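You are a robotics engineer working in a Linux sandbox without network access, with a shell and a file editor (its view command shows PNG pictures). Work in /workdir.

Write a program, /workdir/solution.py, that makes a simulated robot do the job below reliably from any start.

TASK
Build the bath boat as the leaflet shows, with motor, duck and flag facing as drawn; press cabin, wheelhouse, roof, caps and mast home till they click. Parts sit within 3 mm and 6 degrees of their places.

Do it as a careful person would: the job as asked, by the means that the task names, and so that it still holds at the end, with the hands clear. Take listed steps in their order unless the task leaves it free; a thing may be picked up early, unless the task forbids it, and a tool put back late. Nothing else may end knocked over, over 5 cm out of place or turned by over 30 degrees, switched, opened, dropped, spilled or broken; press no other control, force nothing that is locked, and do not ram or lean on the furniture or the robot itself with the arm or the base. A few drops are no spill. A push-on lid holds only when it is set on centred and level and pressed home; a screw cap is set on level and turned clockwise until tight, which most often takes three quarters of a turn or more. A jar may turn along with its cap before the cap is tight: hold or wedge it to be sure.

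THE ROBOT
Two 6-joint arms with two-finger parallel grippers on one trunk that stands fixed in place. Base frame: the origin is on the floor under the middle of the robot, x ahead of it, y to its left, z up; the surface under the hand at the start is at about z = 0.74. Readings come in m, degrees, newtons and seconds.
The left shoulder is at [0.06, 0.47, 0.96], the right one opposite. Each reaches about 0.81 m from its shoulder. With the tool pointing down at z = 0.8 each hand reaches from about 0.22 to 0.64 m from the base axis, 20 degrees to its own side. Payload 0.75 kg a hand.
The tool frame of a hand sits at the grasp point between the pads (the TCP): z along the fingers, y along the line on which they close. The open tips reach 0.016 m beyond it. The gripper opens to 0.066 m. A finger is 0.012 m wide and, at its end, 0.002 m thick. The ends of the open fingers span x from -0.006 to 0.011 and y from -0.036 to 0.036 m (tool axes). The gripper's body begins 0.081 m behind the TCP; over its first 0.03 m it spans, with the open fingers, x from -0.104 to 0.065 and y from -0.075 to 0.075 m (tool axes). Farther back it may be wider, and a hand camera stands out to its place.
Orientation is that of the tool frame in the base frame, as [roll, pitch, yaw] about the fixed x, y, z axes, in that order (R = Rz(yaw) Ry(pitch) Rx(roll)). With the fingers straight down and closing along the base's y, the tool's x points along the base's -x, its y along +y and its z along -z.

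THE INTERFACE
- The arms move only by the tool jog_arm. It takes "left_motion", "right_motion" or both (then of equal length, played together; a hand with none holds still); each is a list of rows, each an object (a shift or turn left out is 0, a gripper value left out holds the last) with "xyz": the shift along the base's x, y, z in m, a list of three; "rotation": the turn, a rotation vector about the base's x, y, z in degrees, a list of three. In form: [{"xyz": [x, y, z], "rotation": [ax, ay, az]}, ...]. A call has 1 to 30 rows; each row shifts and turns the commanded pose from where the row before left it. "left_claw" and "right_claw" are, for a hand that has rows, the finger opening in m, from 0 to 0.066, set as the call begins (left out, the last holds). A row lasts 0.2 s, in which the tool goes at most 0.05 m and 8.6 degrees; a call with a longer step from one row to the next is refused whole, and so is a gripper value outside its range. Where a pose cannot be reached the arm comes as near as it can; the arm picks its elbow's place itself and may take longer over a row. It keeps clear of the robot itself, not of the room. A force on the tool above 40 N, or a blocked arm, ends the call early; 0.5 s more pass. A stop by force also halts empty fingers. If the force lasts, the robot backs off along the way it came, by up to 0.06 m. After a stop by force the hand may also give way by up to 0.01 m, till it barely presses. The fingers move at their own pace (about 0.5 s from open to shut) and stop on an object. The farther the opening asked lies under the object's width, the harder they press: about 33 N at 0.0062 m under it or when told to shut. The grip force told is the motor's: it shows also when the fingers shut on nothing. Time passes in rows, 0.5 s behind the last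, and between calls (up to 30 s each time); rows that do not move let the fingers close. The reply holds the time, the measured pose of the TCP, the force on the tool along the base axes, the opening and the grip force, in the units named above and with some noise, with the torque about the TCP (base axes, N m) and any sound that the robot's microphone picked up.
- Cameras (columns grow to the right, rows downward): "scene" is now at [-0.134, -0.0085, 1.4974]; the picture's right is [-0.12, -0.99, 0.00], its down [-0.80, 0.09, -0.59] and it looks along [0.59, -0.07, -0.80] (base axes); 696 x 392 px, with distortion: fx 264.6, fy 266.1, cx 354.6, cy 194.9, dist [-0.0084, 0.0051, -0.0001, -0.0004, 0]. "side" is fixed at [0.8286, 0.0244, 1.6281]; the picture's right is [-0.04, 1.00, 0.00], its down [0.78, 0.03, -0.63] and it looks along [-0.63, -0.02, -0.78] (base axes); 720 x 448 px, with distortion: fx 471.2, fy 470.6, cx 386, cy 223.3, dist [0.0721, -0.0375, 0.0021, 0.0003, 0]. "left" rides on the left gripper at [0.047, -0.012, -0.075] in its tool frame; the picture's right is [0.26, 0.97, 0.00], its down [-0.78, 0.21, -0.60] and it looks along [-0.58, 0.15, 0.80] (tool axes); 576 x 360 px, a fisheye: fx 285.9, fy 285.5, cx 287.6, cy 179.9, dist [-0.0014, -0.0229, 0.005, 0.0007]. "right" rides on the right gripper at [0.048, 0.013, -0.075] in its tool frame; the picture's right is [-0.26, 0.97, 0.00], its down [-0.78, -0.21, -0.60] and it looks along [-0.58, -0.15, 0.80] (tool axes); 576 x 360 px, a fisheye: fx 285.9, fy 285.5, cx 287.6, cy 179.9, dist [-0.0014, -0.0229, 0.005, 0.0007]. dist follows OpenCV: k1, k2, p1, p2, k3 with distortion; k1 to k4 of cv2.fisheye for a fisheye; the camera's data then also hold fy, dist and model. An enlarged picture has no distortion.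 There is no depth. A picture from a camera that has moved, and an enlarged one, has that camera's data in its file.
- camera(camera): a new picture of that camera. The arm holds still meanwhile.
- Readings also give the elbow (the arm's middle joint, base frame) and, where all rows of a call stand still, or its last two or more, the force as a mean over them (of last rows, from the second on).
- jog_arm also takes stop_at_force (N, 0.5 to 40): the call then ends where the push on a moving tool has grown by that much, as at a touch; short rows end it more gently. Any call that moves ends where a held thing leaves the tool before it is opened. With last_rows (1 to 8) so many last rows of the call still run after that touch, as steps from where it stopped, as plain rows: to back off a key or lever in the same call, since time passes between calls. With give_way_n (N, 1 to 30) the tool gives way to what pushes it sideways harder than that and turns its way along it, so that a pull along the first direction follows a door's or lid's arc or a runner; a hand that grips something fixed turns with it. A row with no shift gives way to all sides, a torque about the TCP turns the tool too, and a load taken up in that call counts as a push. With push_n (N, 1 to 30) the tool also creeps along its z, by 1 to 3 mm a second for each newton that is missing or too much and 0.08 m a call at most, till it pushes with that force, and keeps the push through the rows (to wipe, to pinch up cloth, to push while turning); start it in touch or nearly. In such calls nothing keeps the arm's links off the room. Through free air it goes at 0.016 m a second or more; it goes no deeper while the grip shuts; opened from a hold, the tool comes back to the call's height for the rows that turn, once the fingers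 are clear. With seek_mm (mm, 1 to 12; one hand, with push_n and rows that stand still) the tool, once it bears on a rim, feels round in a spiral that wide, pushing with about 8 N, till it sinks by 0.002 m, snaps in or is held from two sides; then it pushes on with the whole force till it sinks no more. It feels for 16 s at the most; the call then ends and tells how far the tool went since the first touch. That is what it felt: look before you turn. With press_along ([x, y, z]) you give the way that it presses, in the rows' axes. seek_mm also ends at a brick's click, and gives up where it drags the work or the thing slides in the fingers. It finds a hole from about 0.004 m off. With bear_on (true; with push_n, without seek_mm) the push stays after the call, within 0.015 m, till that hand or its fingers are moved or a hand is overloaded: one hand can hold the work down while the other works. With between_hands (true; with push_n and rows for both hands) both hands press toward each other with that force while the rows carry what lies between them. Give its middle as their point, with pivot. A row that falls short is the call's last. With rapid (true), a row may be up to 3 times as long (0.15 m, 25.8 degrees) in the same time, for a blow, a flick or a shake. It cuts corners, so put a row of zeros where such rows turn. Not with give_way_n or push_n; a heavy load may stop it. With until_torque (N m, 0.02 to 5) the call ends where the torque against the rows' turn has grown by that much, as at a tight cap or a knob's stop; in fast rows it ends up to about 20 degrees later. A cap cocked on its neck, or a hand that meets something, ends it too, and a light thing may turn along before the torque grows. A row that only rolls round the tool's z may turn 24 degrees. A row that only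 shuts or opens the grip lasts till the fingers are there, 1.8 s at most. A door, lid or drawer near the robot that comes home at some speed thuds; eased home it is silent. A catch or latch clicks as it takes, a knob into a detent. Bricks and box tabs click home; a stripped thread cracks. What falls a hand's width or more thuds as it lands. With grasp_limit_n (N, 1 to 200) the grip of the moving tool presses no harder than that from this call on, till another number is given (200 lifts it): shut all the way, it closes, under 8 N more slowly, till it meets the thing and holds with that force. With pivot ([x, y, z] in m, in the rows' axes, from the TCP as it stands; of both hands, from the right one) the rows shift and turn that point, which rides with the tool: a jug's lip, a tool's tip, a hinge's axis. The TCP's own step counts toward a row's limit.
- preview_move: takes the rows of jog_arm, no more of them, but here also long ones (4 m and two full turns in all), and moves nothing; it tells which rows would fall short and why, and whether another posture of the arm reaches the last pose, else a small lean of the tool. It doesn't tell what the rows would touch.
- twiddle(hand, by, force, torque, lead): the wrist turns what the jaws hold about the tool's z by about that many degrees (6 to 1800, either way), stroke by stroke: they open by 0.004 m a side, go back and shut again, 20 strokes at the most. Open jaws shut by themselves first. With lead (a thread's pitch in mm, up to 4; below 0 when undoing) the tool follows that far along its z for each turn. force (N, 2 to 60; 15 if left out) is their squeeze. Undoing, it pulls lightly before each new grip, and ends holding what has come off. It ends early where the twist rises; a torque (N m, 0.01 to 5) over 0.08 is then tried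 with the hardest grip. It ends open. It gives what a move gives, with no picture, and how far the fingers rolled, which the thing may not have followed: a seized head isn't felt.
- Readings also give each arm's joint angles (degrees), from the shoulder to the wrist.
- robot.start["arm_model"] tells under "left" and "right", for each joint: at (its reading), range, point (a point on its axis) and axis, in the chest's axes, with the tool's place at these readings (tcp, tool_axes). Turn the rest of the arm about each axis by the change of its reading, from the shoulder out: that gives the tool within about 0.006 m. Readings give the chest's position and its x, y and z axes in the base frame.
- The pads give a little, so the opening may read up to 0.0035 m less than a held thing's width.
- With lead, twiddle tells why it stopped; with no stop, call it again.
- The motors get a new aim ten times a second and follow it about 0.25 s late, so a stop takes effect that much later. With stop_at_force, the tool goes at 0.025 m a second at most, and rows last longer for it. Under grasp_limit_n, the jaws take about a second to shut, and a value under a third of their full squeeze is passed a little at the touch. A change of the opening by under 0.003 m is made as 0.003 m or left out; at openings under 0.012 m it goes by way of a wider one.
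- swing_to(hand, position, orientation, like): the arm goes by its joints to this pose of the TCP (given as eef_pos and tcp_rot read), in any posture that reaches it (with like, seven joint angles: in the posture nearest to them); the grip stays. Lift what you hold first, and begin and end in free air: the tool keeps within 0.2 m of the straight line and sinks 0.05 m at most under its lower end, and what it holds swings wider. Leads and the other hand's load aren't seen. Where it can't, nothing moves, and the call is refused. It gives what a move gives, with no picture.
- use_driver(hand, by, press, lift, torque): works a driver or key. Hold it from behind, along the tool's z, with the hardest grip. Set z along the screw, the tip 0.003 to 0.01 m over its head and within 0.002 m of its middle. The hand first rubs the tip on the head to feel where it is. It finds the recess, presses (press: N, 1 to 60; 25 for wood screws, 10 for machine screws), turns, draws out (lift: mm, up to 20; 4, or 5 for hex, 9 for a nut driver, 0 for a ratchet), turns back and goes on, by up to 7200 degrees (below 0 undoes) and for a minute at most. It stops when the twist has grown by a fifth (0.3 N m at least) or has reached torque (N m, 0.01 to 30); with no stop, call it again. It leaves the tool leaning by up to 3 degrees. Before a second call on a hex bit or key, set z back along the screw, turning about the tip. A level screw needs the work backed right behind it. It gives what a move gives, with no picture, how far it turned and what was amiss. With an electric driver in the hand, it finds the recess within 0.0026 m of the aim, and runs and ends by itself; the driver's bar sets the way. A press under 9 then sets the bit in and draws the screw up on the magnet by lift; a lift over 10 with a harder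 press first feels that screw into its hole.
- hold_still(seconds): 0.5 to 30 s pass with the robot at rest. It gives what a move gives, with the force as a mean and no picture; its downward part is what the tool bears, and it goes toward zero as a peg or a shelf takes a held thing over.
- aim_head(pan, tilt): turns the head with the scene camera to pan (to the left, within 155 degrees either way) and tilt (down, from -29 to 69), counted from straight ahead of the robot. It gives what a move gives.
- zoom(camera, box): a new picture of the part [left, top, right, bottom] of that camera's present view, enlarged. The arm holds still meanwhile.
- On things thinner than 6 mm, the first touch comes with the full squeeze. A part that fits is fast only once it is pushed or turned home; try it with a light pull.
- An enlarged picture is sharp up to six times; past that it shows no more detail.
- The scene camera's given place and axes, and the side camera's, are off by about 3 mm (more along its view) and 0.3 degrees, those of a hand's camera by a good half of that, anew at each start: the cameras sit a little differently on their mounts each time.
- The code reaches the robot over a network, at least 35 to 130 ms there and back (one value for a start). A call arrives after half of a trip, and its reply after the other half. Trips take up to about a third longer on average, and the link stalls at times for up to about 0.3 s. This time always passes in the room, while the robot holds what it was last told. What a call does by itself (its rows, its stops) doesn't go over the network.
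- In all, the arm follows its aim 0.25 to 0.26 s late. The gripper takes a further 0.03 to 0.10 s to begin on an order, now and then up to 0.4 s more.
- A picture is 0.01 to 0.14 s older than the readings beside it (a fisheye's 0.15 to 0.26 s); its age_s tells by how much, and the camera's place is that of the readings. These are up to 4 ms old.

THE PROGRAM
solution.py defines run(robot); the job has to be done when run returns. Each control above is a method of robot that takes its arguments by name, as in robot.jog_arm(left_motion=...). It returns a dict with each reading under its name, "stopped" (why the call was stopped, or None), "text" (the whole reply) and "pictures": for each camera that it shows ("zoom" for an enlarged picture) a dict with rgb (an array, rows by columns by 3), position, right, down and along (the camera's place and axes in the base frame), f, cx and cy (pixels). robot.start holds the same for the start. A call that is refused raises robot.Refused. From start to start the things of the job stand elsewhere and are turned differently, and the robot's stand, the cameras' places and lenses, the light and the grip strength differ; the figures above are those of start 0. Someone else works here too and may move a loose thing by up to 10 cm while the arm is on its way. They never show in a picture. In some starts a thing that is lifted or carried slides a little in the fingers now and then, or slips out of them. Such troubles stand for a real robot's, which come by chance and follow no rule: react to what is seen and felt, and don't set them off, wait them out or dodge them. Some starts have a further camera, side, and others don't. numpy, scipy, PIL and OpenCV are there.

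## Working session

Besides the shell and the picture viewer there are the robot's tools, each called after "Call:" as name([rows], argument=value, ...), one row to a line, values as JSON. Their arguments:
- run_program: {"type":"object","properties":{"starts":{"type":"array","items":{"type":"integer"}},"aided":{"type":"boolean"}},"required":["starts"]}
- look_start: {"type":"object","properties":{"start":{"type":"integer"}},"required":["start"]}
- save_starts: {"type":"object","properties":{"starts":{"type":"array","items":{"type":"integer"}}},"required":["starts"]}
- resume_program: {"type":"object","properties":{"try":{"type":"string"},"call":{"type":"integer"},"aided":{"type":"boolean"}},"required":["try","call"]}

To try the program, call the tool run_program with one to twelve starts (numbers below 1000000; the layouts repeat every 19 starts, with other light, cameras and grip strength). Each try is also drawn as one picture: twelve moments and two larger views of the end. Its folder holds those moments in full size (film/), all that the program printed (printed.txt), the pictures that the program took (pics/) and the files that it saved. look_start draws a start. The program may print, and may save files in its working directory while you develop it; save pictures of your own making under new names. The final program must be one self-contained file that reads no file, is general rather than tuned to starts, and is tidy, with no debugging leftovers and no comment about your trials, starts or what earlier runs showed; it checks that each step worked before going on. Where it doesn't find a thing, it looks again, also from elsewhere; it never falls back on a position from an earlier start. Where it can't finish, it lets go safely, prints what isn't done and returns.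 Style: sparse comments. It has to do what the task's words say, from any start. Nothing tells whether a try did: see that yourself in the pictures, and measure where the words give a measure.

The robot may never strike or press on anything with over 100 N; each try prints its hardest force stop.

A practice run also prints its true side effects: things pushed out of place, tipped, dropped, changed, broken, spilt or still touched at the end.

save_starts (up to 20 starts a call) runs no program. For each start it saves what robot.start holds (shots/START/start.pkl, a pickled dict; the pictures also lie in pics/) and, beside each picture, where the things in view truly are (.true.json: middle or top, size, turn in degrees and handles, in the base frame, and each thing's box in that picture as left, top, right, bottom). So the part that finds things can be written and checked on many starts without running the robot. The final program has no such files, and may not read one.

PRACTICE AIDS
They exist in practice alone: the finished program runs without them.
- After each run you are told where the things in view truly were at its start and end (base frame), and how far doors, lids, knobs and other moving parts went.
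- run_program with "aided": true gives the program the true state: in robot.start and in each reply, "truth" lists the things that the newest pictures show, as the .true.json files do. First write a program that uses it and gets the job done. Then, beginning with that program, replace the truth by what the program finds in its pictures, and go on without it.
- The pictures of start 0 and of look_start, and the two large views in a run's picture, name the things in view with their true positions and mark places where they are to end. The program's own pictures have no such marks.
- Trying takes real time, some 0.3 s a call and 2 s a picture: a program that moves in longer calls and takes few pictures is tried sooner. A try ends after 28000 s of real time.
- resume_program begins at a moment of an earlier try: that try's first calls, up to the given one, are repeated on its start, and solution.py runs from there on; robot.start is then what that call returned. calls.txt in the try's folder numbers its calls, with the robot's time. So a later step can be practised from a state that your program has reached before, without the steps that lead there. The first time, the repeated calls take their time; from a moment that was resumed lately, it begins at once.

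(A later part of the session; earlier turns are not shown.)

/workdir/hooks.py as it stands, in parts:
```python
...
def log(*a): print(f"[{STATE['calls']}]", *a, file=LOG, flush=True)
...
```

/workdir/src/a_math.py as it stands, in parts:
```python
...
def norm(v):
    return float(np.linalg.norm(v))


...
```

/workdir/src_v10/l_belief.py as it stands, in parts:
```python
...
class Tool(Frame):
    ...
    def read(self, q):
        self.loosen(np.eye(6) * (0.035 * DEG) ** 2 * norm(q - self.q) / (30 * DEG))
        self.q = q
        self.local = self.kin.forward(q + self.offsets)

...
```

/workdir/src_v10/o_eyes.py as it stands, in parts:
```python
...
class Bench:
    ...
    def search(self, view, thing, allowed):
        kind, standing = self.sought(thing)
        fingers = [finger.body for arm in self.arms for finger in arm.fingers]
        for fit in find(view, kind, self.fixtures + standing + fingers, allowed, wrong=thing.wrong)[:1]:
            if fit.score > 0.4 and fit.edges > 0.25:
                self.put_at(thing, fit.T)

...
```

```bash
cd /workdir && sed -n 655,684p runs/040_start100/log.txt | cut -c1-170; echo ...; sed -n 703,775p runs/040_start100/log.txt | grep -v "miss \[" | cut -c1-170; echo; grep -B8 -A3 "TROUBLE the cabin" runs/040_start91/log.txt | cut -c1-170; echo; grep -c "turn_to" runs/0{29,30,34,35,38,40}_*/log.txt | awk -F: '{s+=$2} END {print s}'; grep "turn_to" runs/0{29,30,34,35,38,40}_*/log.txt | awk '{print $3}' | sort | uniq -c; grep -h "TROUBLE" runs/0{29,30,34,35,38,40}_*/log.txt | cut -d' ' -f3- | sort | uniq -c
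```

```text
[277]   l go p[0.4269, 0.3557, 0.8367] off [2.0, 0.1, 4.6] [0.2, 0.1, -0.2] F [11, -4, -3] w65.8  q [-17, 19, 110, 0, 53, 71]
[278]   l go p[0.4246, 0.356, 0.8168] off [-0.3, 0.4, -0.4] [0.1, 0.1, 0.4] F [2, 0, 4] w65.8  q [-17, 21, 111, 0, 49, 71]
[278]   LOOK 44 l ['cabin']
[279]     fit hull         ok  e0.54 p1.3 n300 m1 [-0.3, -0.9, -0.3] [0.1, -0.0, -0.0]
[279]     fit cabin        ok  e0.80 p1.4 n300 m0 [0.0, 0.0, 0.0] [-0.0, 0.0, 0.0]
[279]     = cabin at [0.422, 0.3601, 0.7877] yaw -87.7 tilt 0.0 sd [0.2, 0.3, 0.3] [0.1, 0.1, 0.2]
[280]   l go p[0.4251, 0.3546, 0.8094] off [0.4, -1.0, 0.3] [-0.3, -0.1, -0.4] F [2, -1, 4] w65.8  q -++0-0
[280]       miss [-0.5, 1.0, -0.3] [0.3, 0.1, 0.4] 
[281]   l grip 66.0 -> 65.8 F [2, -1, 4] 0.0
[282]   l go p[0.4236, 0.3553, 0.7996] off [-0.5, -0.5, 0.5] [-0.3, -0.2, -0.2] F [2, -1, 4] w65.8  q -+++--
[282]       miss [0.4, 0.5, -0.5] [0.2, -0.2, 0.2] 
[282]   LOOK 45 l ['cabin']
[283]     fit hull         ok  e0.52 p1.2 n300 m1 [-0.6, -1.0, -0.0] [0.0, -0.0, -0.0]
[283]     fit cabin        ok  e0.75 p1.1 n300 m1 [-0.2, 0.1, 0.1] [-0.0, 0.0, -0.0]
[283]     = cabin at [0.422, 0.3602, 0.7877] yaw -87.7 tilt 0.0 sd [0.2, 0.2, 0.3] [0.1, 0.1, 0.2]
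[284]   l go p[0.4234, 0.3569, 0.791] off [-0.2, 0.9, 0.0] [0.2, -0.0, 0.2] F [1, 0, 4] w65.8  q -+0+--
[284]       miss [0.1, -0.9, 0.1] [-0.3, -0.4, -0.3] 
[285]   l go p[0.4237, 0.3561, 0.7896] off [0.2, 0.1, -1.4] [0.1, -0.1, -0.1] F [3, -1, 3] w65.8  q -+0--+
[285]       miss [-0.2, -0.1, 1.5] [-0.1, -0.3, 0.0] 
[286]   l go p[0.4227, 0.3565, 0.7838] off [-0.4, 0.4, -0.0] [-0.0, -0.1, -0.0] F [2, 0, 4] w65.8  q -+0--+
[286]       miss [0.3, -0.4, 0.0] [-0.1, -0.5, 0.0] 
[287]   l go p[0.421, 0.3568, 0.7753] off [-1.6, 0.5, -1.2] [0.2, 0.5, -0.2] F [-5, 1, 3] w65.8  q -+0--0
[287]       miss [1.6, -0.6, 1.2] [-0.3, -1.1, 0.1] 
[288]   l go p[0.4214, 0.356, 0.771] off [-0.9, -0.3, -0.5] [-0.2, 0.3, 0.2] F [-2, 0, 4] w65.8  q -+00--
[288]       miss [0.9, 0.4, 0.6] [0.0, -1.1, -0.3] 
[289]   l grip 0.0 -> 54.9 F [-3, 1, 5] 33.1
[290]   l go p[0.4191, 0.3568, 0.772] off [-2.6, 0.8, -2.3] [0.1, 0.1, 0.0] F [-10, 3, 1] w54.9  q -+--+0
[290]       miss [2.5, -0.7, 4.8] [-0.4, -1.1, -0.0] 
[291]   l go p[0.4241, 0.3551, 0.7928] off [2.5, -0.8, 2.0] [0.1, -0.1, 0.1] F [2, 0, -7] w54.9  q 0-0-++
[291]       miss [-2.5, 0.9, -2.0] [-0.1, -0.0, -0.1] 
...
[299]   l go p[0.4474, 0.3119, 0.8543] off [0.2, 0.4, 0.6] [0.3, -0.5, -0.3] F [2, -2, 4] w54.9  q [-22, 22, 101, 0, 58, -81]
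[299]   LOOK 47 l ['cabin']
[300]     fit deck         BAD e0.31 p-0.9 n300 m0 [0.2, -0.4, 0.0] [-0.1, 0.0, -0.0]
[300]     fit cabin        BAD e0.11 p0.7 n300 m1 [1.0, -0.2, -0.6] [1.3, 0.5, 2.3]
[300]     fit cabin        BAD e0.04 p0.4 n300 m18 [-6.6, -9.7, -8.1] [-29.0, 22.5, 4.7]
[300]     find_again cabin False
[300]     in hand [0.4, -0.1, -26.9] [179.3, 0.3, 0.2] offset [6.0, -1.5, 30.6] tilt 0.5
[301]   l go p[0.4442, 0.3136, 0.8446] off [-1.1, 1.2, 0.9] [-0.1, 0.2, 0.2] F [3, -2, 4] w54.9  q +++--+
[302]   l go p[0.444, 0.3136, 0.8364] off [-0.0, 0.2, 0.7] [0.1, 0.1, 0.1] F [2, -1, 4] w54.9  q +++--+
[302]   LOOK 48 l ['cabin']
[303]     fit deck         BAD e0.28 p-0.5 n300 m0 [-0.0, -0.3, -0.1] [-0.0, 0.0, -0.0]
[303]     fit cabin        BAD e0.12 p0.7 n300 m0 [0.5, -0.4, -0.4] [1.7, 0.8, 2.3]
[303]     fit cabin        BAD e0.12 p0.5 n300 m16 [-5.6, -8.1, -8.5] [-23.7, 20.2, -9.5]
[303]     find_again cabin False
[303]     in hand [0.4, -0.1, -26.9] [179.3, 0.3, 0.2] offset [1.7, -0.3, 12.7] tilt 0.3
[304]   l go p[0.4417, 0.3145, 0.8265] off [-0.7, 0.4, -0.2] [0.1, 0.1, 0.2] F [3, -1, 4] w54.9 T q +++--+
[305]   l go p[0.442, 0.3136, 0.8233] off [-0.2, -0.6, -0.4] [-0.2, -0.2, 0.1] F [1, -1, 4] w54.9 T q +++--+
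[305]   RELEASE at -0.4
[306]   l grip 66.0 -> 65.9 F [-1, 0, 0] 0.2
[307]   l go p[0.4412, 0.3137, 0.8312] off [-0.7, 0.2, 0.0] [0.2, 0.1, 0.0] F [10, -3, -4] w65.9  q +-+-++
[308]   l go p[0.4405, 0.3132, 0.8532] off [-0.8, -0.7, 0.0] [-0.0, -0.0, -0.1] F [9, -5, -3] w65.9  q +-0-++
[309]   l grip 66.0 -> 65.9 F [8, -4, -3] 0.0
[309]   LOOK 49 l ['cabin']
[310]     fit deck         ok  e0.62 p2.2 n300 m1 [-0.0, -0.6, -0.1] [0.0, 0.0, -0.1]
[310]     fit cabin        BAD e0.12 p0.3 n300 m5 [-3.5, 3.1, 0.2] [0.0, -0.1, -0.0]
[310]     fit cabin        BAD e0.20 p0.5 n300 m11 [1.4, -5.6, -6.8] [-4.8, -10.3, -0.2]
[310]     fit cabin        ok  e0.82 p1.4 n300 m0 [-0.0, -0.0, 0.1] [0.0, 0.0, -0.0]
[310]     find_again cabin True
[310]     = cabin at [0.4404, 0.311, 0.7876] yaw 60.2 tilt 0.0 sd [0.3, 0.3, 0.5] [0.1, 0.2, 0.2]
[310] SITS cabin False [-303.4, 111.6, -21.3] [0.1, -0.1, 149.8]
[310] PLAN cabin left final True cost 0.0 lean 0->0 w56 goal [0.331, 0.007, 0.77]  t 0
[310] SITS cabin False [-303.4, 111.6, -21.3] [0.1, -0.1, 149.8]
[310] PICK cabin
[311]   l go p[0.4443, 0.3139, 0.8523] off [-0.7, 0.7, -1.0] [0.1, 0.0, -0.2] F [-11, 5, 0] w65.9  q [-22, 22, 102, 0, 58, -81]
[312]   l go p[0.4455, 0.3121, 0.8163] off [0.6, -1.1, -0.7] [0.2, -0.0, 0.2] F [2, -1, 4] w65.9  q [-22, 26, 103, 0, 53, -82]
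[312]   LOOK 50 l ['cabin']
[313]     fit deck         ok  e0.67 p2.1 n300 m1 [0.1, -0.1, -0.0] [0.0, 0.2, -0.1]
[313]     fit cabin        ok  e0.75 p0.9 n300 m0 [0.0, -0.0, 0.0] [-0.0, -0.0, -0.0]
[313]     = cabin at [0.4405, 0.311, 0.7876] yaw 60.2 tilt 0.0 sd [0.2, 0.3, 0.3] [0.1, 0.1, 0.2]
[314]   l go p[0.445, 0.3135, 0.8092] off [0.2, 0.2, 0.1] [-0.0, -0.3, -0.0] F [3, -2, 4] w65.9  q +++0-+
[315]   l grip 66.0 -> 65.9 F [3, -1, 4] 0.0
[316]   l go p[0.4443, 0.3138, 0.7992] off [0.1, 0.4, 0.2] [0.0, -0.2, -0.1] F [3, -1, 4] w65.9  q ++0--+
[316]   LOOK 51 l ['cabin']
[317]     fit cabin        ok  e0.71 p0.5 n300 m1 [-0.1, 0.2, 0.2] [0.0, -0.0, 0.0]
[317]     = cabin at [0.4404, 0.3111, 0.7876] yaw 60.2 tilt 0.0 sd [0.2, 0.2, 0.3] [0.1, 0.1, 0.2]
[318]   l go p[0.4419, 0.3152, 0.7896] off [-1.8, 1.4, -1.2] [0.2, 0.5, -0.2] F [-3, 1, 3] w65.9  q 0+0--0
[319]   l go p[0.4444, 0.3144, 0.7894] off [0.7, 0.5, -0.2] [-0.1, -0.0, 0.2] F [2, -1, 3] w65.9  q -+0--0
[320]   l go p[0.4429, 0.314, 0.789] off [-0.8, 0.1, -0.4] [0.0, 0.2, 0.1] F [1, 1, 2] w65.9  q -+00+0
[321]   l go p[0.4419, 0.3145, 0.7831] off [-1.4, 0.4, -0.6] [0.2, 0.5, 0.1] F [-5, 2, 3] w65.9  q -+0+-+
[322]   l go p[0.4434, 0.3144, 0.7769] off [0.7, 0.2, 0.3] [-0.1, -0.3, -0.2] F [3, -2, 4] w65.9  q -+++-+
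[323]   l go p[0.4427, 0.3147, 0.7719] off [0.4, 0.3, 0.4] [-0.0, -0.1, 0.2] F [1, 0, 4] w65.9  q -+++--
[324]   l grip 0.0 -> 54.8 F [0, 1, 5] 33.0
[325]   l go p[0.4433, 0.3142, 0.7744] off [0.2, -0.6, -1.0] [-0.1, 0.0, -0.0] F [-11, 4, 2] w54.8  q -+-++-
[326]   l go p[0.4428, 0.3146, 0.7906] off [-0.3, -0.2, -0.9] [0.0, 0.5, -0.0] F [-1, 1, -7] w54.8  q ---++-
[326] PUT cabin
[327]   l go p[0.4438, 0.3132, 0.8466] off [1.1, -1.3, 0.4] [-0.2, -0.2, 0.0] F [-2, 1, -6] w54.8  q [-22, 23, 101, 0, 58, -81]
[328]   l go p[0.3337, 0.0027, 0.8413] off [0.5, 3.8, -4.7] [-0.2, 1.7, -0.3] F [-10, 16, 0] w54.8  q [-59, 46, 61, -2, 76, 32]

[283]   l go p[0.3269, 0.0097, 0.8289] off [-3.7, -2.0, -16.6] [0.2, -0.6, 0.8] F [-8, 15, 0] w55.0  q [-60, 45, 65, 1, 71, -28]
[284]   l go p[0.3308, 0.0118, 0.828] off [0.1, 0.2, -2.5] [0.2, -0.6, 0.3] F [-8, 12, 1] w55.0  q [-60, 45, 65, 1, 71, -27]
[284]   LOOK 46 l ['cabin', 'hull']
[285]     fit cabin        ok  e0.46 p0.8 n300 m0 [-0.1, -0.0, 0.0] [-0.0, 0.2, -0.2]
[285]     turn_to cabin [-0.3, -0.1, 25.8] [155.7, -88.9, 1.6]
[285]     fit cabin        BAD e0.26 p1.2 n300 m0 [-0.2, -0.2, 0.0] [-0.3, 0.3, -0.1]
[285]     = cabin at [0.328, 0.0135, 0.7913] yaw -29.7 tilt 179.5 sd [1.5, 1.5, 1.5] [4.0, 4.0, 8.0]
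[285]     in hand [-0.2, 0.1, -26.5] [-179.5, 0.1, -0.3] offset [2.2, -3.2, 61.1] tilt 179.4
[285] TROUBLE the cabin has slid in the fingers
[286]   l grip 0.0 -> 55.0 F [-7, 11, 1] 30.0
[286] SITS cabin False [4.2, -1.7, -18.1] [-180.0, -0.5, -0.6]
[286] NOPLAN cabin

142
      4 ballast
     23 cabin
     36 cap
      2 deck
     36 duck
     20 mast
      6 motor
     14 paddle
      1 roof
     10 no way to take the ballast to its place
     10 no way to take the deck to its place
     10 no way to take the motor to its place
     10 no way to take the paddle wheel to its place
      5 out of reach
      1 stopped in row 12 (left hand): the arm was blocked; the commanded pose is now the measured one
      1 stopped in row 12 (left hand): the held thing left the tool; the commanded pose is now the measured one
      1 stopped in row 14 (right hand): the held thing left the tool; the commanded pose is now the measured one
      1 stopped in row 27 (left hand): the arm was blocked; the commanded pose is now the measured one
      1 stopped in row 5 (left hand): the held thing left the tool; the commanded pose is now the measured one
      1 stopped in row 6 (left hand): the held thing left the tool; the commanded pose is now the measured one
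      2 stopped in row 6 (right hand): the held thing left the tool; the commanded pose is now the measured one
      1 stopped in row 8 (left hand): the held thing left the tool; the commanded pose is now the measured one
      1 stopped in row 9 (left hand): the force on the tool passed its limit at 49 N (the readings are from after the stop); the commanded pose is now the measured one
      1 stopped in row 9 (left hand): the held thing left the tool; the commanded pose is now the measured one
      1 the ballast is not in place (no way to take the ballast to its place)
      1 the ballast is not in place (the ballast is not where it was)
      7 the ballast is not where it was
      3 the boat has moved
      5 the cabin has slid in the fingers
      1 the cabin is not in place (the fingers missed the cabin)
      1 the cap is not square in its seat
      1 the cap is not where it was
      1 the deck is not in place (no way to take the deck to its place)
      1 the duck is not where it was
      3 the fingers missed the ballast
      2 the fingers missed the cabin
      1 the fingers missed the wheelhouse
      1 the funnel is not where it was
      1 the hull has slid in the fingers
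      2 the hull is not where it was
      8 the mast has slid in the fingers
      1 the mast is not where it was
      1 the motor has slid in the fingers
      1 the motor is not in place (no way to take the motor to its place)
      2 the motor is not where it was
      2 the paddle wheel has slid in the fingers
      1 the paddle wheel is not in place (no way to take the paddle wheel to its place)
      1 the roof has slid in the fingers
      1 the roof is not square in its seat
      1 the roof is not where it was
      1 the wheelhouse has slid in the fingers
      4 the wheelhouse has turned the duck
```

```bash
cd /workdir && cat src/e_fit.py; grep -n -A22 "^def best_of" src/f_find.py; grep -n -A22 "^def fit_in_hand" src/f_find.py; python3 mont.py /tmp/m.png 2 1 runs/040_start100/look046.jpg $(ls runs/040_start91/look0$(grep -B8 "TROUBLE the cabin" runs/040_start91/log.txt | grep -o "LOOK [0-9]*" | tail -1 | cut -d' ' -f2).jpg)
```

```text
def edge_candidates(view, uv, across, reach, colours=None, keep=4):
    """The likeliest edges along each point's normal: their offsets in pixels and their weights."""
    steps = np.arange(-reach - 3, reach + 4, dtype=float)
    line = uv[:, None] + across[:, None] * steps[:, None]
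    side = across[:, None, ::-1] * [1.3, -1.3]
    a, b = view.sample(view.smooth, line + side), view.sample(view.smooth, line - side)
    profile = (a + b + view.sample(view.smooth, line)) / 3
    rise = np.linalg.norm(profile[:, 2:] - profile[:, :-2], axis=2) / 2
    drift = np.linalg.norm((a - b)[:, 1:-1], axis=2) / 2.6
    before, here, after = rise[:, 1:-3], rise[:, 2:-2], rise[:, 3:-1]
    floor = 2.2 * view.noise() + 0.5
    weight = here ** 2 / (here ** 2 + floor ** 2) * (here / (here + 6)) ** 0.5
    weight *= (here ** 2 / (here ** 2 + drift[:, 2:-2] ** 2 + 1e-6)) ** 4
    weight *= (here >= before) & (here > after) & view.holds(line[:, 3:-3], 1)
    if colours is not None:
        weight *= colour_agreement(view, line, colours)
    offset = steps[3:-3] + 0.5 * (before - after) / np.minimum(before - 2 * here + after, -1e-6)
    best = np.argsort(-weight, 1)[:, :keep]
    weight = np.take_along_axis(weight, best, 1)
    return np.where(weight > 0, np.take_along_axis(offset, best, 1), 0), weight


def sensitivity(view, P, uv, z, across, pivot):
    """Pixels along each normal per shift and turn of the bodies about the pivot."""
    n = np.c_[across, -(across * (uv - view.centre)).sum(1) / view.f] * (view.f / z)[:, None]
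    n = n @ view.T[:3, :3].T
    return np.c_[n, np.cross(P - pivot, n)]


def best_shift(view, bodies, others, reach):
    """The shift in the picture, within reach pixels, at which edges and paints suit these bodies best.

    Returns its score and the bodies turned about the camera to lie there."""
    drawing = Drawing(view, bodies + others, len(bodies), 70)
    outline = drawing.outline(90)
    if len(outline.P) < 15:
        return -9.0, bodies
    _, uv, _, across = outline.locate(view)
    spots, paints = drawing.inside(70)
    steps = np.arange(-reach, reach + 1)

    def around(image, uv):
        x, y = (np.clip(np.round(uv[:, k, None]).astype(int) + steps, 0, view.size[k] - 1) for k in (0, 1))
        return image.take(y[:, :, None] * view.size[0] + x[:, None, :])

    doubled = (across[:, 0] - 1j * across[:, 1]) ** 2
    score = np.einsum("nyx,n->yx", around(view.grain(), uv), doubled.astype(np.complex64)).real / len(uv)
    score += PAINT_WEIGHT * colour_odds().take(around(view.bins(), spots) + paints[:, None, None] * BINS ** 3).mean(0)
    y, x = np.unravel_index(score.argmax(), score.shape)
    M = about(view.T[:3, 3] / MM, align(view.ray(uv.mean(0)), view.ray(uv.mean(0) + steps[[x, y]])))
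    return float(score.max()), [(s, M @ T) for s, T in bodies]


class Fit:
    """Moves a group of bodies, as one, until their outline lies on the picture's edges.

    doubt is how far off they may be: a covariance of three shifts and three turns about the first one's middle."""

    def __init__(self, view, bodies, doubt, others=(), reach=8, guess=None, count=300):
        self.start, self.others = bodies, list(others)
        self.pivot = middle(*bodies[0])
        self.prior = np.linalg.inv(doubt)
        self.change, self.information = np.zeros(6), np.zeros((6, 6))
        self.edges, self.paint, self.length = 0.0, -4.0, 0
        if guess is not None:
            shape, T = bodies[0]
            self.change = np.r_[middle(shape, guess) - self.pivot, gap(T, guess)[3:]]
        rounds = [(view.reduced(k), 5, count // 2) for k in (8, 4, 4, 2) if reach > 3.5 * k]
        rounds += [(view, r, count) for r in (6, 3)[reach < 5:]]
        if all(self.step(*r) for r in rounds):
            spots, paints = self.drawing.inside(1500)
            self.paint = float(colour_odds()[paints, colour_bin(view.smooth[spots[:, 1], spots[:, 0]])].mean())

    @property
    def score(self):
        return self.edges + PAINT_WEIGHT * self.paint

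    @property
    def bodies(self):
        M = pose(self.pivot + self.change[:3], rot(self.change[3:])) @ pose(-self.pivot)
        return [(s, M @ T) for s, T in self.start]

    @property
    def T(self):
        return self.bodies[0][1]

    def step(self, view, reach, count):
        self.drawing = Drawing(view, self.bodies + self.others, len(self.start), 130 if reach > 4 else 260)
        self.outline = o = self.drawing.outline(count)
        self.length = len(o.P)
        if self.length < 12:
            self.edges = 0.0
            return False
        P, uv, z, across = o.locate(view)
        offset, weight = edge_candidates(view, uv, across, reach, o.colours)
        J = sensitivity(view, P, uv, z, across, self.pivot + self.change[:3])
        trust = np.where(o.alone.all(1), 1.0, 0.5) * min(1.0, 60 / len(P))
        x = np.zeros(6)
        for blur in np.geomspace(reach * 0.55, max(0.6, reach * 0.13), 9):
            near = weight * np.exp(-0.5 * ((offset - (J @ x)[:, None]) / blur) ** 2)
            total = near.sum(1) + 1e-9
            target = (near * offset).sum(1) / total
            w = trust * total / (total + 0.12) / blur ** 2
            self.information = J.T @ (J * w[:, None])
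            x = np.linalg.solve(self.information + self.prior, J.T @ (w * target) - self.prior @ self.change)
        self.change = np.r_[self.change[:3] + x[:3], rotvec(rot(x[3:]) @ rot(self.change[3:]))]
        self.J, self.weights, self.residual = J, w, target - J @ x
        matched = (weight * np.exp(-0.5 * ((offset - (J @ x)[:, None]) / 0.9) ** 2)).max(1)
        plain = np.where(o.colours[:, 0] == o.colours[:, 1], 0.5, 1.0) * trust
        self.edges = float(matched @ plain / plain.sum())
        return True
73:def best_of(view, fit, rivals, doubt, margin=0.0):
74-    """The fit, or that of a rival pose if the picture clearly prefers it."""
75-    fits = [fit] + [Fit(view, [(fit.start[0][0], T)], doubt, fit.others, 6) for T in rivals]
76-    return max(fits, key=lambda f: f.edges + 0.6 * f.paint + margin * (f is fit))
77-
78-
79-def fit_near(view, kind, place, others):
80-    """The best fit of a kind, lying in any way, round a place."""
81-    shape = kind.shape
82-    radius = shape.radius * view.f / view.project(place)[1]
83-    hiding = [(s, T) for s, T in others if s is STAND or s in FINGERS.values()
84-              or (s not in FLAT and norm(middle(s, T) - place) < s.radius + 1.5 * shape.radius + 0.02)]
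85-    if shape in FLAT:
86-        hiding.append((BACKDROP, np.eye(4)))
87-    small = view.reduced(radius / (45 if shape.radius > 0.1 else 32 if shape.radius > 0.04 else 20))
88-    guesses = sorted((best_shift(small, [(shape, T)], hiding, 19) for T in lying_poses(kind, place, others)), key=lambda g: -g[0])
89-    doubt = doubts(20, 6, 0.6, 15) if shape.radius > 0.1 else doubts(20, 2, 15, 15)
90-
91-    def fitted(T, reach, count):
92-        return Fit(view, [(shape, grounded(view, shape, T, others))], doubt, hiding, reach, count=count)
93-
94-    fit = max((fitted(bodies[0][1], 3 * view.f / small.f + 3, 200) for _, bodies in guesses[:6]), key=lambda f: f.score)
95-    if fit.edges > 0.25:
101:def fit_in_hand(view, body, tool, others):
102-    """The best fit of a part that has slid or swung between the pads."""
103-    shape, T = body
104-    small = view.reduced(shape.radius * view.f / view.project(middle(*body))[1] / 30)
105-    pinch = apply(tool, [PINCH, 0, 0.011]) / MM
106-    poses = [shifted(about(pinch, rot(tool[:3, 1] * a * DEG)) @ T, tool[:3, 2] * d * MM)
107-             for a in range(-40, 41, 8) for d in (-6, 0, 6)]
108-    guesses = sorted((best_shift(small, [(shape, P)], others, 12) for P in poses), key=lambda g: -g[0])
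109-    return max((Fit(view, bodies, doubts(3, 3, 6, 6), others, 15) for _, bodies in guesses[:6]), key=lambda f: f.score)
110-
111-
112-def apart(shape, T, others):
113-    centre, thinnest = middle(shape, T), (shape.high - shape.low).min()
114-    return all(norm(middle(s, S) - centre) > 0.012
115-               and np.linalg.norm(apply(S, surface(s, 6)) - centre, axis=1).min() > min(0.35 * thinnest, 0.008)
116-               for s, S in others if s.radius < 0.14 and s not in FINGERS.values())
117-
118-
119-def mistakes(shape, T, wrong):
120-    return sum(norm(middle(shape, T) - spot) < 0.012 for spot in wrong)
121-
122-
123-def find(view, kind, others, allowed, count=10, wrong=()):
```

```bash
cd /workdir && cat > tt.py <<'E'
import glob,re,numpy as np,sys
for f in sorted(glob.glob('runs/0[234]*_start*/log.txt')):
    if f[5:8]<'029': continue
    L=open(f).read().splitlines()
    for i,l in enumerate(L):
        m=re.search(r'turn_to (.*?) (\[.*?\]) (\[.*?\])',l)
        if not m: continue
        a=np.linalg.norm(eval(m[3]))
        if a<45: continue
        j=i
        while 'LOOK' not in L[j]: j-=1
        k=i
        while k<len(L)-1 and ' go ' not in L[k] and 'grip' not in L[k]: k+=1
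        held=any('in hand' in x for x in L[i:k])
        fits=[re.search(r'(ok|BAD) +e(\S+) p(\S+)',x) for x in (L[i-1],L[i+1])]
        print(f[5:-8],L[j].split('LOOK')[1].strip()[:34].ljust(34),m[1].ljust(12),'HELD' if held else '    ',round(a),'axis',np.round(np.array(eval(m[3]))/a,1),[x and x[0] for x in fits],[x.split('TROUBLE')[1] for x in L[i:k] if 'TROUBLE' in x])
E
python3 tt.py | cut -c1-200
```

```text
029_start43 2 l []                             duck              130 axis [ 0.4 -0.9  0.2] ['ok  e0.34 p2.0', 'ok  e0.40 p2.2'] []
029_start43 16 l ['motor']                     duck              160 axis [ 0.3 -0.9  0.2] ['ok  e0.41 p2.0', 'ok  e0.52 p2.3'] []
029_start45 5 l []                             duck              80 axis [-0. -0.  1.] ['ok  e0.56 p1.3', 'ok  e0.60 p1.5'] []
029_start45 21 l ['motor']                     duck              80 axis [-0.  0. -1.] ['ok  e0.47 p1.5', 'ok  e0.51 p1.9'] []
029_start46 1 l []                             motor             178 axis [ 0. -1.  0.] ['ok  e0.61 p2.3', 'ok  e0.57 p2.3'] []
029_start46 2 l []                             duck              80 axis [ 0. -0. -1.] ['ok  e0.50 p1.2', 'ok  e0.59 p1.6'] []
029_start46 8 r []                             cap               179 axis [1.  0.1 0. ] ['ok  e0.56 p0.2', 'ok  e0.73 p1.8'] []
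029_start46 9 r []                             cap               179 axis [-1. -0. -0.] ['ok  e0.39 p1.6', 'ok  e0.60 p2.2'] []
029_start46 16 l ['motor']                     motor             179 axis [-0.  1.  0.] ['ok  e0.65 p2.5', 'ok  e0.68 p2.4'] []
029_start46 105 r ['cap']                      cap               179 axis [-1. -0. -0.] ['ok  e0.59 p0.2', 'ok  e0.66 p1.9'] []
029_start47 2 l []                             motor             179 axis [-1.   0.2 -0. ] ['ok  e0.65 p2.4', 'ok  e0.67 p2.4'] []
029_start47 3 l []                             cabin             180 axis [ 0. -0. -1.] ['ok  e0.68 p1.0', 'ok  e0.74 p1.0'] []
029_start47 4 l []                             cabin             180 axis [ 0.  0. -1.] ['ok  e0.50 p2.1', 'ok  e0.60 p2.0'] []
029_start47 59 l ['duck']                      duck              130 axis [ 0.1 -1.   0.1] ['ok  e0.44 p2.0', 'ok  e0.46 p2.2'] []
029_start49 2 l []                             duck              170 axis [-0. -0. -1.] ['ok  e0.48 p1.3', 'ok  e0.59 p1.7'] []
029_start49 4 l []                             duck              70 axis [0. 0. 1.] ['ok  e0.45 p1.2', 'ok  e0.44 p1.3'] []
029_start50 4 l []                             duck              150 axis [-0. -0. -1.] ['ok  e0.45 p1.0', 'ok  e0.57 p1.4'] []
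029_start51 2 l []                             duck              65 axis [ 0. -0. -1.] ['ok  e0.51 p1.4', 'ok  e0.58 p1.8'] []
029_start51 10 r []                            cap               179 axis [1. 0. 0.] ['ok  e0.66 p1.2', 'ok  e0.57 p1.5'] []
029_start51 72 r ['roof']                      cap               179 axis [-1. -0.  0.] ['ok  e0.55 p0.4', 'ok  e0.69 p1.9'] []
029_start52 4 l []                             duck              55 axis [-0. -0. -1.] ['ok  e0.50 p1.3', 'ok  e0.56 p1.4'] []
029_start52 17 l ['motor', 'hull']             duck         HELD 45 axis [0. 0. 1.] ['ok  e0.53 p1.7', 'ok  e0.56 p1.8'] []
029_start52 90 r ['funnel']                    mast              49 axis [-0.3 -1.   0. ] ['ok  e0.50 p1.3', 'ok  e0.59 p1.6'] []
029_start53 2 l []                             duck              130 axis [ 1.  -0.2 -0.1] ['ok  e0.48 p2.2', 'ok  e0.48 p2.3'] []
029_start53 9 r []                             cap               179 axis [-1.   0.1  0.1] ['ok  e0.43 p1.6', 'ok  e0.46 p2.0'] []
029_start53 21 l ['motor']                     motor             180 axis [0.5 0.9 0. ] ['ok  e0.50 p0.9', 'ok  e0.66 p2.1'] []
029_start53 88 r ['roof']                      cap               178 axis [-1.   0.1  0.1] ['ok  e0.54 p1.2', 'ok  e0.61 p2.1'] []
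029_start53 130 r ['cap', 'hull', 'cabin']     mast         HELD 80 axis [-0.1 -1.   0. ] ['ok  e0.60 p1.2', 'ok  e0.55 p1.1'] []
029_start53 139 r ['mast']                     mast              50 axis [ 0.2  1.  -0.1] ['ok  e0.51 p0.8', 'ok  e0.74 p1.7'] []
029_start53 159 r ['mast', 'hull']             mast         HELD 45 axis [-0.  0.  1.] ['ok  e0.36 p0.0', 'ok  e0.41 p0.1'] [' the mast has slid in the fingers']
029_start54 7 r []                             cap               178 axis [-0.8 -0.1  0.6] ['ok  e0.49 p1.9', 'ok  e0.53 p2.0'] []
029_start54 85 r ['funnel']                    cap               180 axis [-0.8 -0.   0.6] ['ok  e0.56 p2.2', 'ok  e0.59 p2.4'] []
029_start54 90 r ['funnel']                    cap               180 axis [ 0.8  0.  -0.6] ['ok  e0.55 p2.1', 'ok  e0.68 p2.2'] []
029_start54 96 r ['cap']                       cap               180 axis [-0.8  0.   0.6] ['ok  e0.58 p2.4', 'ok  e0.63 p2.4'] []
030_start48 1 l []                             duck              125 axis [ 0. -0.  1.] ['ok  e0.48 p1.5', 'ok  e0.51 p1.6'] []
030_start48 71 l ['duck']                      duck              120 axis [ 0. -0.  1.] ['ok  e0.45 p1.0', 'ok  e0.56 p1.4'] []
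030_start48 107 r ['funnel']                   cap               180 axis [1. 0. 0.] ['ok  e0.51 p1.1', 'ok  e0.67 p1.3'] []
030_start48 125 r ['cap']                      cap               179 axis [ 1.  -0.1 -0. ] ['ok  e0.64 p0.0', 'ok  e0.75 p2.0'] []
030_start53 2 l []                             duck              130 axis [ 1.  -0.2 -0.1] ['ok  e0.48 p2.2', 'ok  e0.47 p2.2'] []
030_start53 9 r []                             cap               179 axis [-1. -0.  0.] ['ok  e0.45 p1.7', 'ok  e0.44 p2.0'] []
030_start53 128 r ['cap']                      cap               179 axis [-1.  -0.   0.1] ['ok  e0.59 p0.4', 'ok  e0.67 p2.1'] []
030_start54 7 r []                             cap               179 axis [ 0.8  0.2 -0.6] ['ok  e0.47 p1.9', 'ok  e0.52 p2.0'] []
030_start54 90 r ['cap']                       cap               179 axis [-0.8 -0.2  0.6] ['ok  e0.60 p2.4', 'ok  e0.63 p2.4'] []
031_start20 1 l []                             motor             180 axis [-0.9  0.4  0. ] ['ok  e0.66 p2.3', 'ok  e0.68 p2.4'] []
031_start20 1 l []                             duck              50 axis [-0. -0.  1.] ['ok  e0.50 p1.3', 'ok  e0.55 p1.6'] []
031_start20 15 l ['hull']                      motor             180 axis [-0.9  0.4  0. ] ['ok  e0.54 p2.3', 'ok  e0.55 p2.3'] []
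031_start20 29 l ['motor']                     motor             180 axis [-0.5 -0.9 -0. ] ['ok  e0.50 p1.0', 'ok  e0.65 p2.1'] []
031_start20 30 l ['motor']                     duck              45 axis [ 0. -0.  1.] ['ok  e0.45 p1.7', 'ok  e0.52 p1.9'] []
031_start22 2 l []                             duck              100 axis [ 0. -0. -1.] ['ok  e0.55 p1.4', 'ok  e0.58 p1.6'] []
031_start48 1 l []                             duck              125 axis [ 0. -0.  1.] ['ok  e0.46 p1.5', 'ok  e0.50 p1.6'] []
033_start45 5 l []                             duck              80 axis [-0. -0.  1.] ['ok  e0.57 p1.3', 'ok  e0.61 p1.5'] []
033_start46 1 l []                             motor             180 axis [-0.  0.  1.] ['ok  e0.60 p2.2', 'ok  e0.58 p2.5'] []
033_start46 2 l []                             duck              90 axis [ 0. -0. -1.] ['ok  e0.47 p1.2', 'ok  e0.61 p1.7'] []
033_start46 5 l []                             motor             180 axis [-0.  0.  1.] ['ok  e0.54 p2.3', 'ok  e0.70 p2.3'] []
033_start46 8 r []                             cap               180 axis [1.  0.1 0. ] ['ok  e0.56 p0.2', 'ok  e0.71 p1.9'] []
033_start46 9 r []                             cap               179 axis [-1.  -0.  -0.1] ['ok  e0.41 p1.5', 'ok  e0.61 p2.2'] []
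033_start47 16 l ['paddle wheel']              motor             180 axis [ 1.  -0.2 -0. ] ['ok  e0.66 p2.0', 'ok  e0.67 p2.0'] []
033_start49 2 l []                             duck              105 axis [-0. -0. -1.] ['ok  e0.49 p1.3', 'ok  e0.59 p1.7'] []
033_start50 4 l []                             duck              150 axis [-0. -0. -1.] ['ok  e0.46 p1.0', 'ok  e0.58 p1.4'] []
033_start50 16 l ['paddle wheel']              motor             180 axis [ 0.  -0.9 -0.4] ['ok  e0.50 p2.0', 'ok  e0.59 p2.1'] []
033_start50 17 l ['paddle wheel']              motor             180 axis [-0.   0.9  0.4] ['ok  e0.62 p1.8', 'ok  e0.53 p2.1'] []
033_start54 7 r []                             cap               178 axis [-0.8 -0.3  0.6] ['ok  e0.46 p1.9', 'ok  e0.53 p1.9'] []
033_start60 2 l []                             duck              90 axis [ 0.  0. -1.] ['ok  e0.53 p1.3', 'ok  e0.55 p1.5'] []
033_start60 3 l []                             motor             180 axis [-0. -1. -0.] ['ok  e0.58 p2.0', 'ok  e0.59 p2.1'] []
033_start64 5 l []                             duck              95 axis [-0. -0. -1.] ['ok  e0.62 p1.8', 'ok  e0.59 p1.7'] []
034_start67 1 l []                             duck              105 axis [0. 0. 1.] ['ok  e0.47 p1.6', 'ok  e0.49 p1.7'] []
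034_start68 2 l []                             duck              105 axis [ 0. -0. -1.] ['ok  e0.52 p1.4', 'ok  e0.61 p1.7'] []
034_start68 78 r ['funnel']                    cap          HELD 180 axis [ 1.  -0.1 -0. ] ['ok  e0.51 p1.5', 'ok  e0.62 p1.9'] []
034_start68 78 r ['funnel']                    cap          HELD 178 axis [-1. -0.  0.] ['ok  e0.41 p1.4', 'ok  e0.65 p1.9'] []
034_start68 87 r ['cap']                       cap               179 axis [-1.   0.1 -0. ] [None, 'ok  e0.73 p1.9'] []
034_start68 87 r ['cap']                       cap               178 axis [ 1.   0.1 -0.1] ['ok  e0.67 p0.1', 'ok  e0.67 p1.7'] []
034_start69 4 l []                             duck              150 axis [ 0.  0. -1.] ['ok  e0.51 p1.0', 'ok  e0.60 p1.5'] []
034_start69 78 r ['funnel']                    mast              160 axis [ 0.5 -0.8  0. ] ['ok  e0.50 p1.0', 'ok  e0.51 p1.0'] []
034_start69 84 r ['cap']                       mast              160 axis [-0.6  0.8 -0. ] ['ok  e0.43 p-0.1', 'ok  e0.59 p0.8'] []
034_start70 3 l []                             cabin             180 axis [ 0. -0. -1.] ['ok  e0.69 p0.8', 'ok  e0.72 p0.8'] []
034_start70 4 l []                             cabin             180 axis [ 0.  0. -1.] ['ok  e0.46 p1.9', 'ok  e0.58 p1.9'] []
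034_start71 17 l ['motor', 'hull']             duck         HELD 60 axis [0. 0. 1.] ['ok  e0.54 p1.8', 'ok  e0.59 p1.9'] []
034_start72 2 l []                             duck              155 axis [ 1.  -0.2 -0.1] ['ok  e0.48 p2.2', 'ok  e0.47 p2.2'] []
034_start72 21 l ['motor']                     motor             180 axis [0.5 0.9 0. ] ['ok  e0.52 p0.8', 'ok  e0.67 p2.2'] []
034_start73 7 r []                             cap               180 axis [ 0.8 -0.2 -0.5] ['ok  e0.35 p1.6', 'ok  e0.46 p1.9'] []
034_start73 12 r ['hull']                      cabin        HELD 180 axis [-1.  -0.1 -0. ] ['ok  e0.37 p0.0', 'BAD e0.23 p0.0'] []
034_start73 14 r ['hull']                      cabin             180 axis [-1.  -0.2  0. ] [None, 'ok  e0.47 p-0.2'] []
034_start73 35 l ['cabin']                     cabin             180 axis [-1.  -0.1 -0. ] ['ok  e0.54 p0.7', 'ok  e0.59 p0.8'] []
034_start73 38 l ['cabin']                     cabin             180 axis [1.  0.1 0. ] ['ok  e0.54 p0.6', 'ok  e0.63 p0.8'] []
034_start73 39 l ['cabin']                     cabin             180 axis [1.  0.1 0. ] ['ok  e0.52 p0.7', 'ok  e0.58 p0.7'] []
034_start73 40 l ['cabin']                     cabin             180 axis [1.  0.1 0. ] ['ok  e0.54 p0.6', 'ok  e0.63 p0.8'] []
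034_start73 41 l ['cabin']                     cabin             180 axis [-1.  -0.1 -0. ] ['ok  e0.52 p0.7', 'ok  e0.57 p0.8'] []
034_start73 42 l ['cabin']                     cabin             180 axis [-1.  -0.1 -0. ] ['ok  e0.55 p0.6', 'ok  e0.64 p0.8'] []
034_start73 43 l ['cabin']                     cabin             180 axis [1.  0.1 0. ] ['ok  e0.52 p0.7', 'ok  e0.58 p0.8'] []
034_start73 44 l ['cabin']                     cabin             180 axis [-1.  -0.1 -0. ] ['ok  e0.55 p0.6', 'ok  e0.64 p0.8'] [' the cabin is not in place (the fingers missed the cabin)']
034_start74 3 l []                             duck              140 axis [-0. -0.  1.] ['ok  e0.39 p0.9', 'ok  e0.43 p1.2'] []
034_start76 7 r []                             cap               178 axis [-1.   0.1 -0. ] ['ok  e0.52 p1.6', 'ok  e0.49 p1.8'] []
034_start76 48 l ['cabin', 'hull']             cap          HELD 179 axis [ 1.  -0.1  0. ] ['ok  e0.40 p0.5', 'ok  e0.65 p1.5'] []
034_start76 82 r ['roof']                      cap               179 axis [1. 0. 0.] ['ok  e0.61 p1.6', 'ok  e0.62 p1.7'] []
034_start76 93 r ['funnel']                    cap               180 axis [1. 0. 0.] ['ok  e0.50 p-0.1', 'ok  e0.56 p0.4'] []
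034_start78 27 l ['paddle wheel']              duck              65 axis [0. 0. 1.] ['ok  e0.50 p1.4', 'ok  e0.51 p1.4'] []
035_start71 20 l ['motor', 'hull']             duck         HELD 80 axis [0. 0. 1.] ['ok  e0.54 p1.7', 'ok  e0.58 p1.9'] []
035_start73 7 r []                             cap               180 axis [ 0.8  0.4 -0.5] ['ok  e0.36 p1.6', 'ok  e0.46 p1.8'] []
037_start72 2 l []                             duck              135 axis [ 1.  -0.2 -0.1] ['ok  e0.45 p2.2', 'ok  e0.49 p2.2'] []
037_start82 2 l []                             motor             180 axis [ 1.  0. -0.] ['ok  e0.55 p1.8', 'ok  e0.58 p1.7'] []
037_start83 5 l []                             duck              95 axis [-0. -0. -1.] ['ok  e0.60 p1.5', 'ok  e0.58 p1.4'] []
037_start85 2 l []                             motor             180 axis [-1.   0.1 -0. ] ['ok  e0.67 p2.3', 'ok  e0.71 p2.4'] []
037_start85 8 r []                             mast              119 axis [1. 0. 0.] ['ok  e0.66 p0.8', 'ok  e0.67 p0.8'] []
037_start90 7 r []                             mast              79 axis [0.3 0.9 0.1] ['ok  e0.49 p0.4', 'ok  e0.75 p1.8'] []
037_start90 8 r []                             mast              79 axis [-0.3 -1.  -0. ] ['ok  e0.35 p0.2', 'ok  e0.39 p0.3'] []
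038_start72 2 l []                             duck              130 axis [ 1.  -0.2 -0.1] ['ok  e0.46 p2.2', 'ok  e0.48 p2.3'] []
038_start78 27 l ['paddle wheel']              duck              70 axis [-0. -0.  1.] ['ok  e0.57 p1.6', 'ok  e0.56 p1.5'] []
038_start78 43 l ['cabin']                     deck         HELD 180 axis [ 0. -0.  1.] ['ok  e0.62 p1.7', 'ok  e0.64 p1.7'] []
038_start78 44 l ['cabin']                     deck              180 axis [ 0. -0.  1.] ['ok  e0.55 p1.8', 'ok  e0.67 p1.8'] []
038_start83 21 l ['motor']                     duck              95 axis [-0.  0. -1.] ['ok  e0.50 p1.4', 'ok  e0.55 p1.9'] []
038_start85 3 l []                             cabin             180 axis [ 0. -0. -1.] ['ok  e0.74 p1.1', 'ok  e0.77 p1.1'] []
038_start85 4 l []                             cabin             180 axis [-0.  0.  1.] ['ok  e0.54 p2.1', 'ok  e0.68 p2.0'] []
038_start90 4 l []                             cabin             180 axis [ 0.  0. -1.] [None, 'ok  e0.46 p2.0'] []
038_start90 7 r []                             mast              73 axis [0.3 0.9 0.2] ['ok  e0.47 p0.5', 'ok  e0.76 p1.7'] []
040_start100 32 l ['ballast']                   duck              55 axis [-0.3  0.9 -0.2] ['ok  e0.45 p2.1', 'ok  e0.45 p2.1'] []
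040_start100 46 l ['cabin', 'hull']             cabin        HELD 180 axis [ 0. -1.  0.] ['ok  e0.43 p0.0', 'BAD e0.17 p0.5'] [' the cabin has slid in the fingers']
040_start68 2 l []                             duck              110 axis [ 0. -0. -1.] ['ok  e0.50 p1.4', 'ok  e0.60 p1.8'] []
040_start68 82 r ['funnel']                    cap          HELD 180 axis [-1.  0.  0.] ['ok  e0.47 p1.6', 'ok  e0.67 p2.0'] []
040_start68 91 r ['cap']                       cap               179 axis [-1.   0.1  0. ] ['ok  e0.58 p0.3', 'ok  e0.71 p1.7'] []
040_start91 2 l []                             duck              130 axis [ 1.  -0.2 -0.1] ['ok  e0.51 p2.2', 'ok  e0.52 p2.3'] []
040_start91 9 r []                             cap               178 axis [-1.  -0.1 -0. ] ['ok  e0.43 p1.7', 'ok  e0.43 p2.0'] []
040_start91 46 l ['cabin', 'hull']             cabin        HELD 179 axis [ 0.9 -0.5  0. ] ['ok  e0.46 p0.8', 'BAD e0.26 p1.2'] [' the cabin has slid in the fingers']
040_start91 92 r ['roof']                      cap               180 axis [ 1.   0.1 -0. ] ['ok  e0.55 p1.2', 'ok  e0.64 p2.1'] []
040_start91 97 r ['roof', 'hull', 'deck', 'whe mast         HELD 81 axis [ 0.  1. -0.] ['ok  e0.64 p1.5', 'ok  e0.66 p1.5'] []
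040_start91 99 r ['roof', 'hull', 'deck', 'whe mast              81 axis [-0. -1.  0.] ['ok  e0.52 p0.8', 'ok  e0.69 p1.7'] []
040_start93 103 r ['funnel']                   cap               179 axis [-1.   0.1 -0. ] ['ok  e0.45 p1.3', 'ok  e0.66 p1.6'] []
040_start93 116 r ['funnel']                   cap          HELD 179 axis [ 1.  -0.2  0. ] ['ok  e0.54 p-0.5', 'ok  e0.64 p0.5'] []
040_start94 5 l []                             cabin             180 axis [-0. -0.  1.] ['ok  e0.62 p1.2', 'ok  e0.67 p1.3'] []
040_start94 34 l ['cabin']                     cabin             180 axis [-0.4  0.9 -0. ] ['ok  e0.56 p-0.5', 'ok  e0.62 p-0.6'] []
040_start94 35 l ['cabin']                     cabin             180 axis [-0.9 -0.4 -0. ] ['ok  e0.41 p0.3', 'ok  e0.57 p0.6'] []
040_start96 107 r ['cap']                      cap               179 axis [ 0.6  0.  -0.8] [None, 'ok  e0.50 p2.3'] []
040_start96 114 r ['cap']                      cap               178 axis [ 0.6  0.1 -0.8] [None, 'ok  e0.49 p-0.7'] []
```

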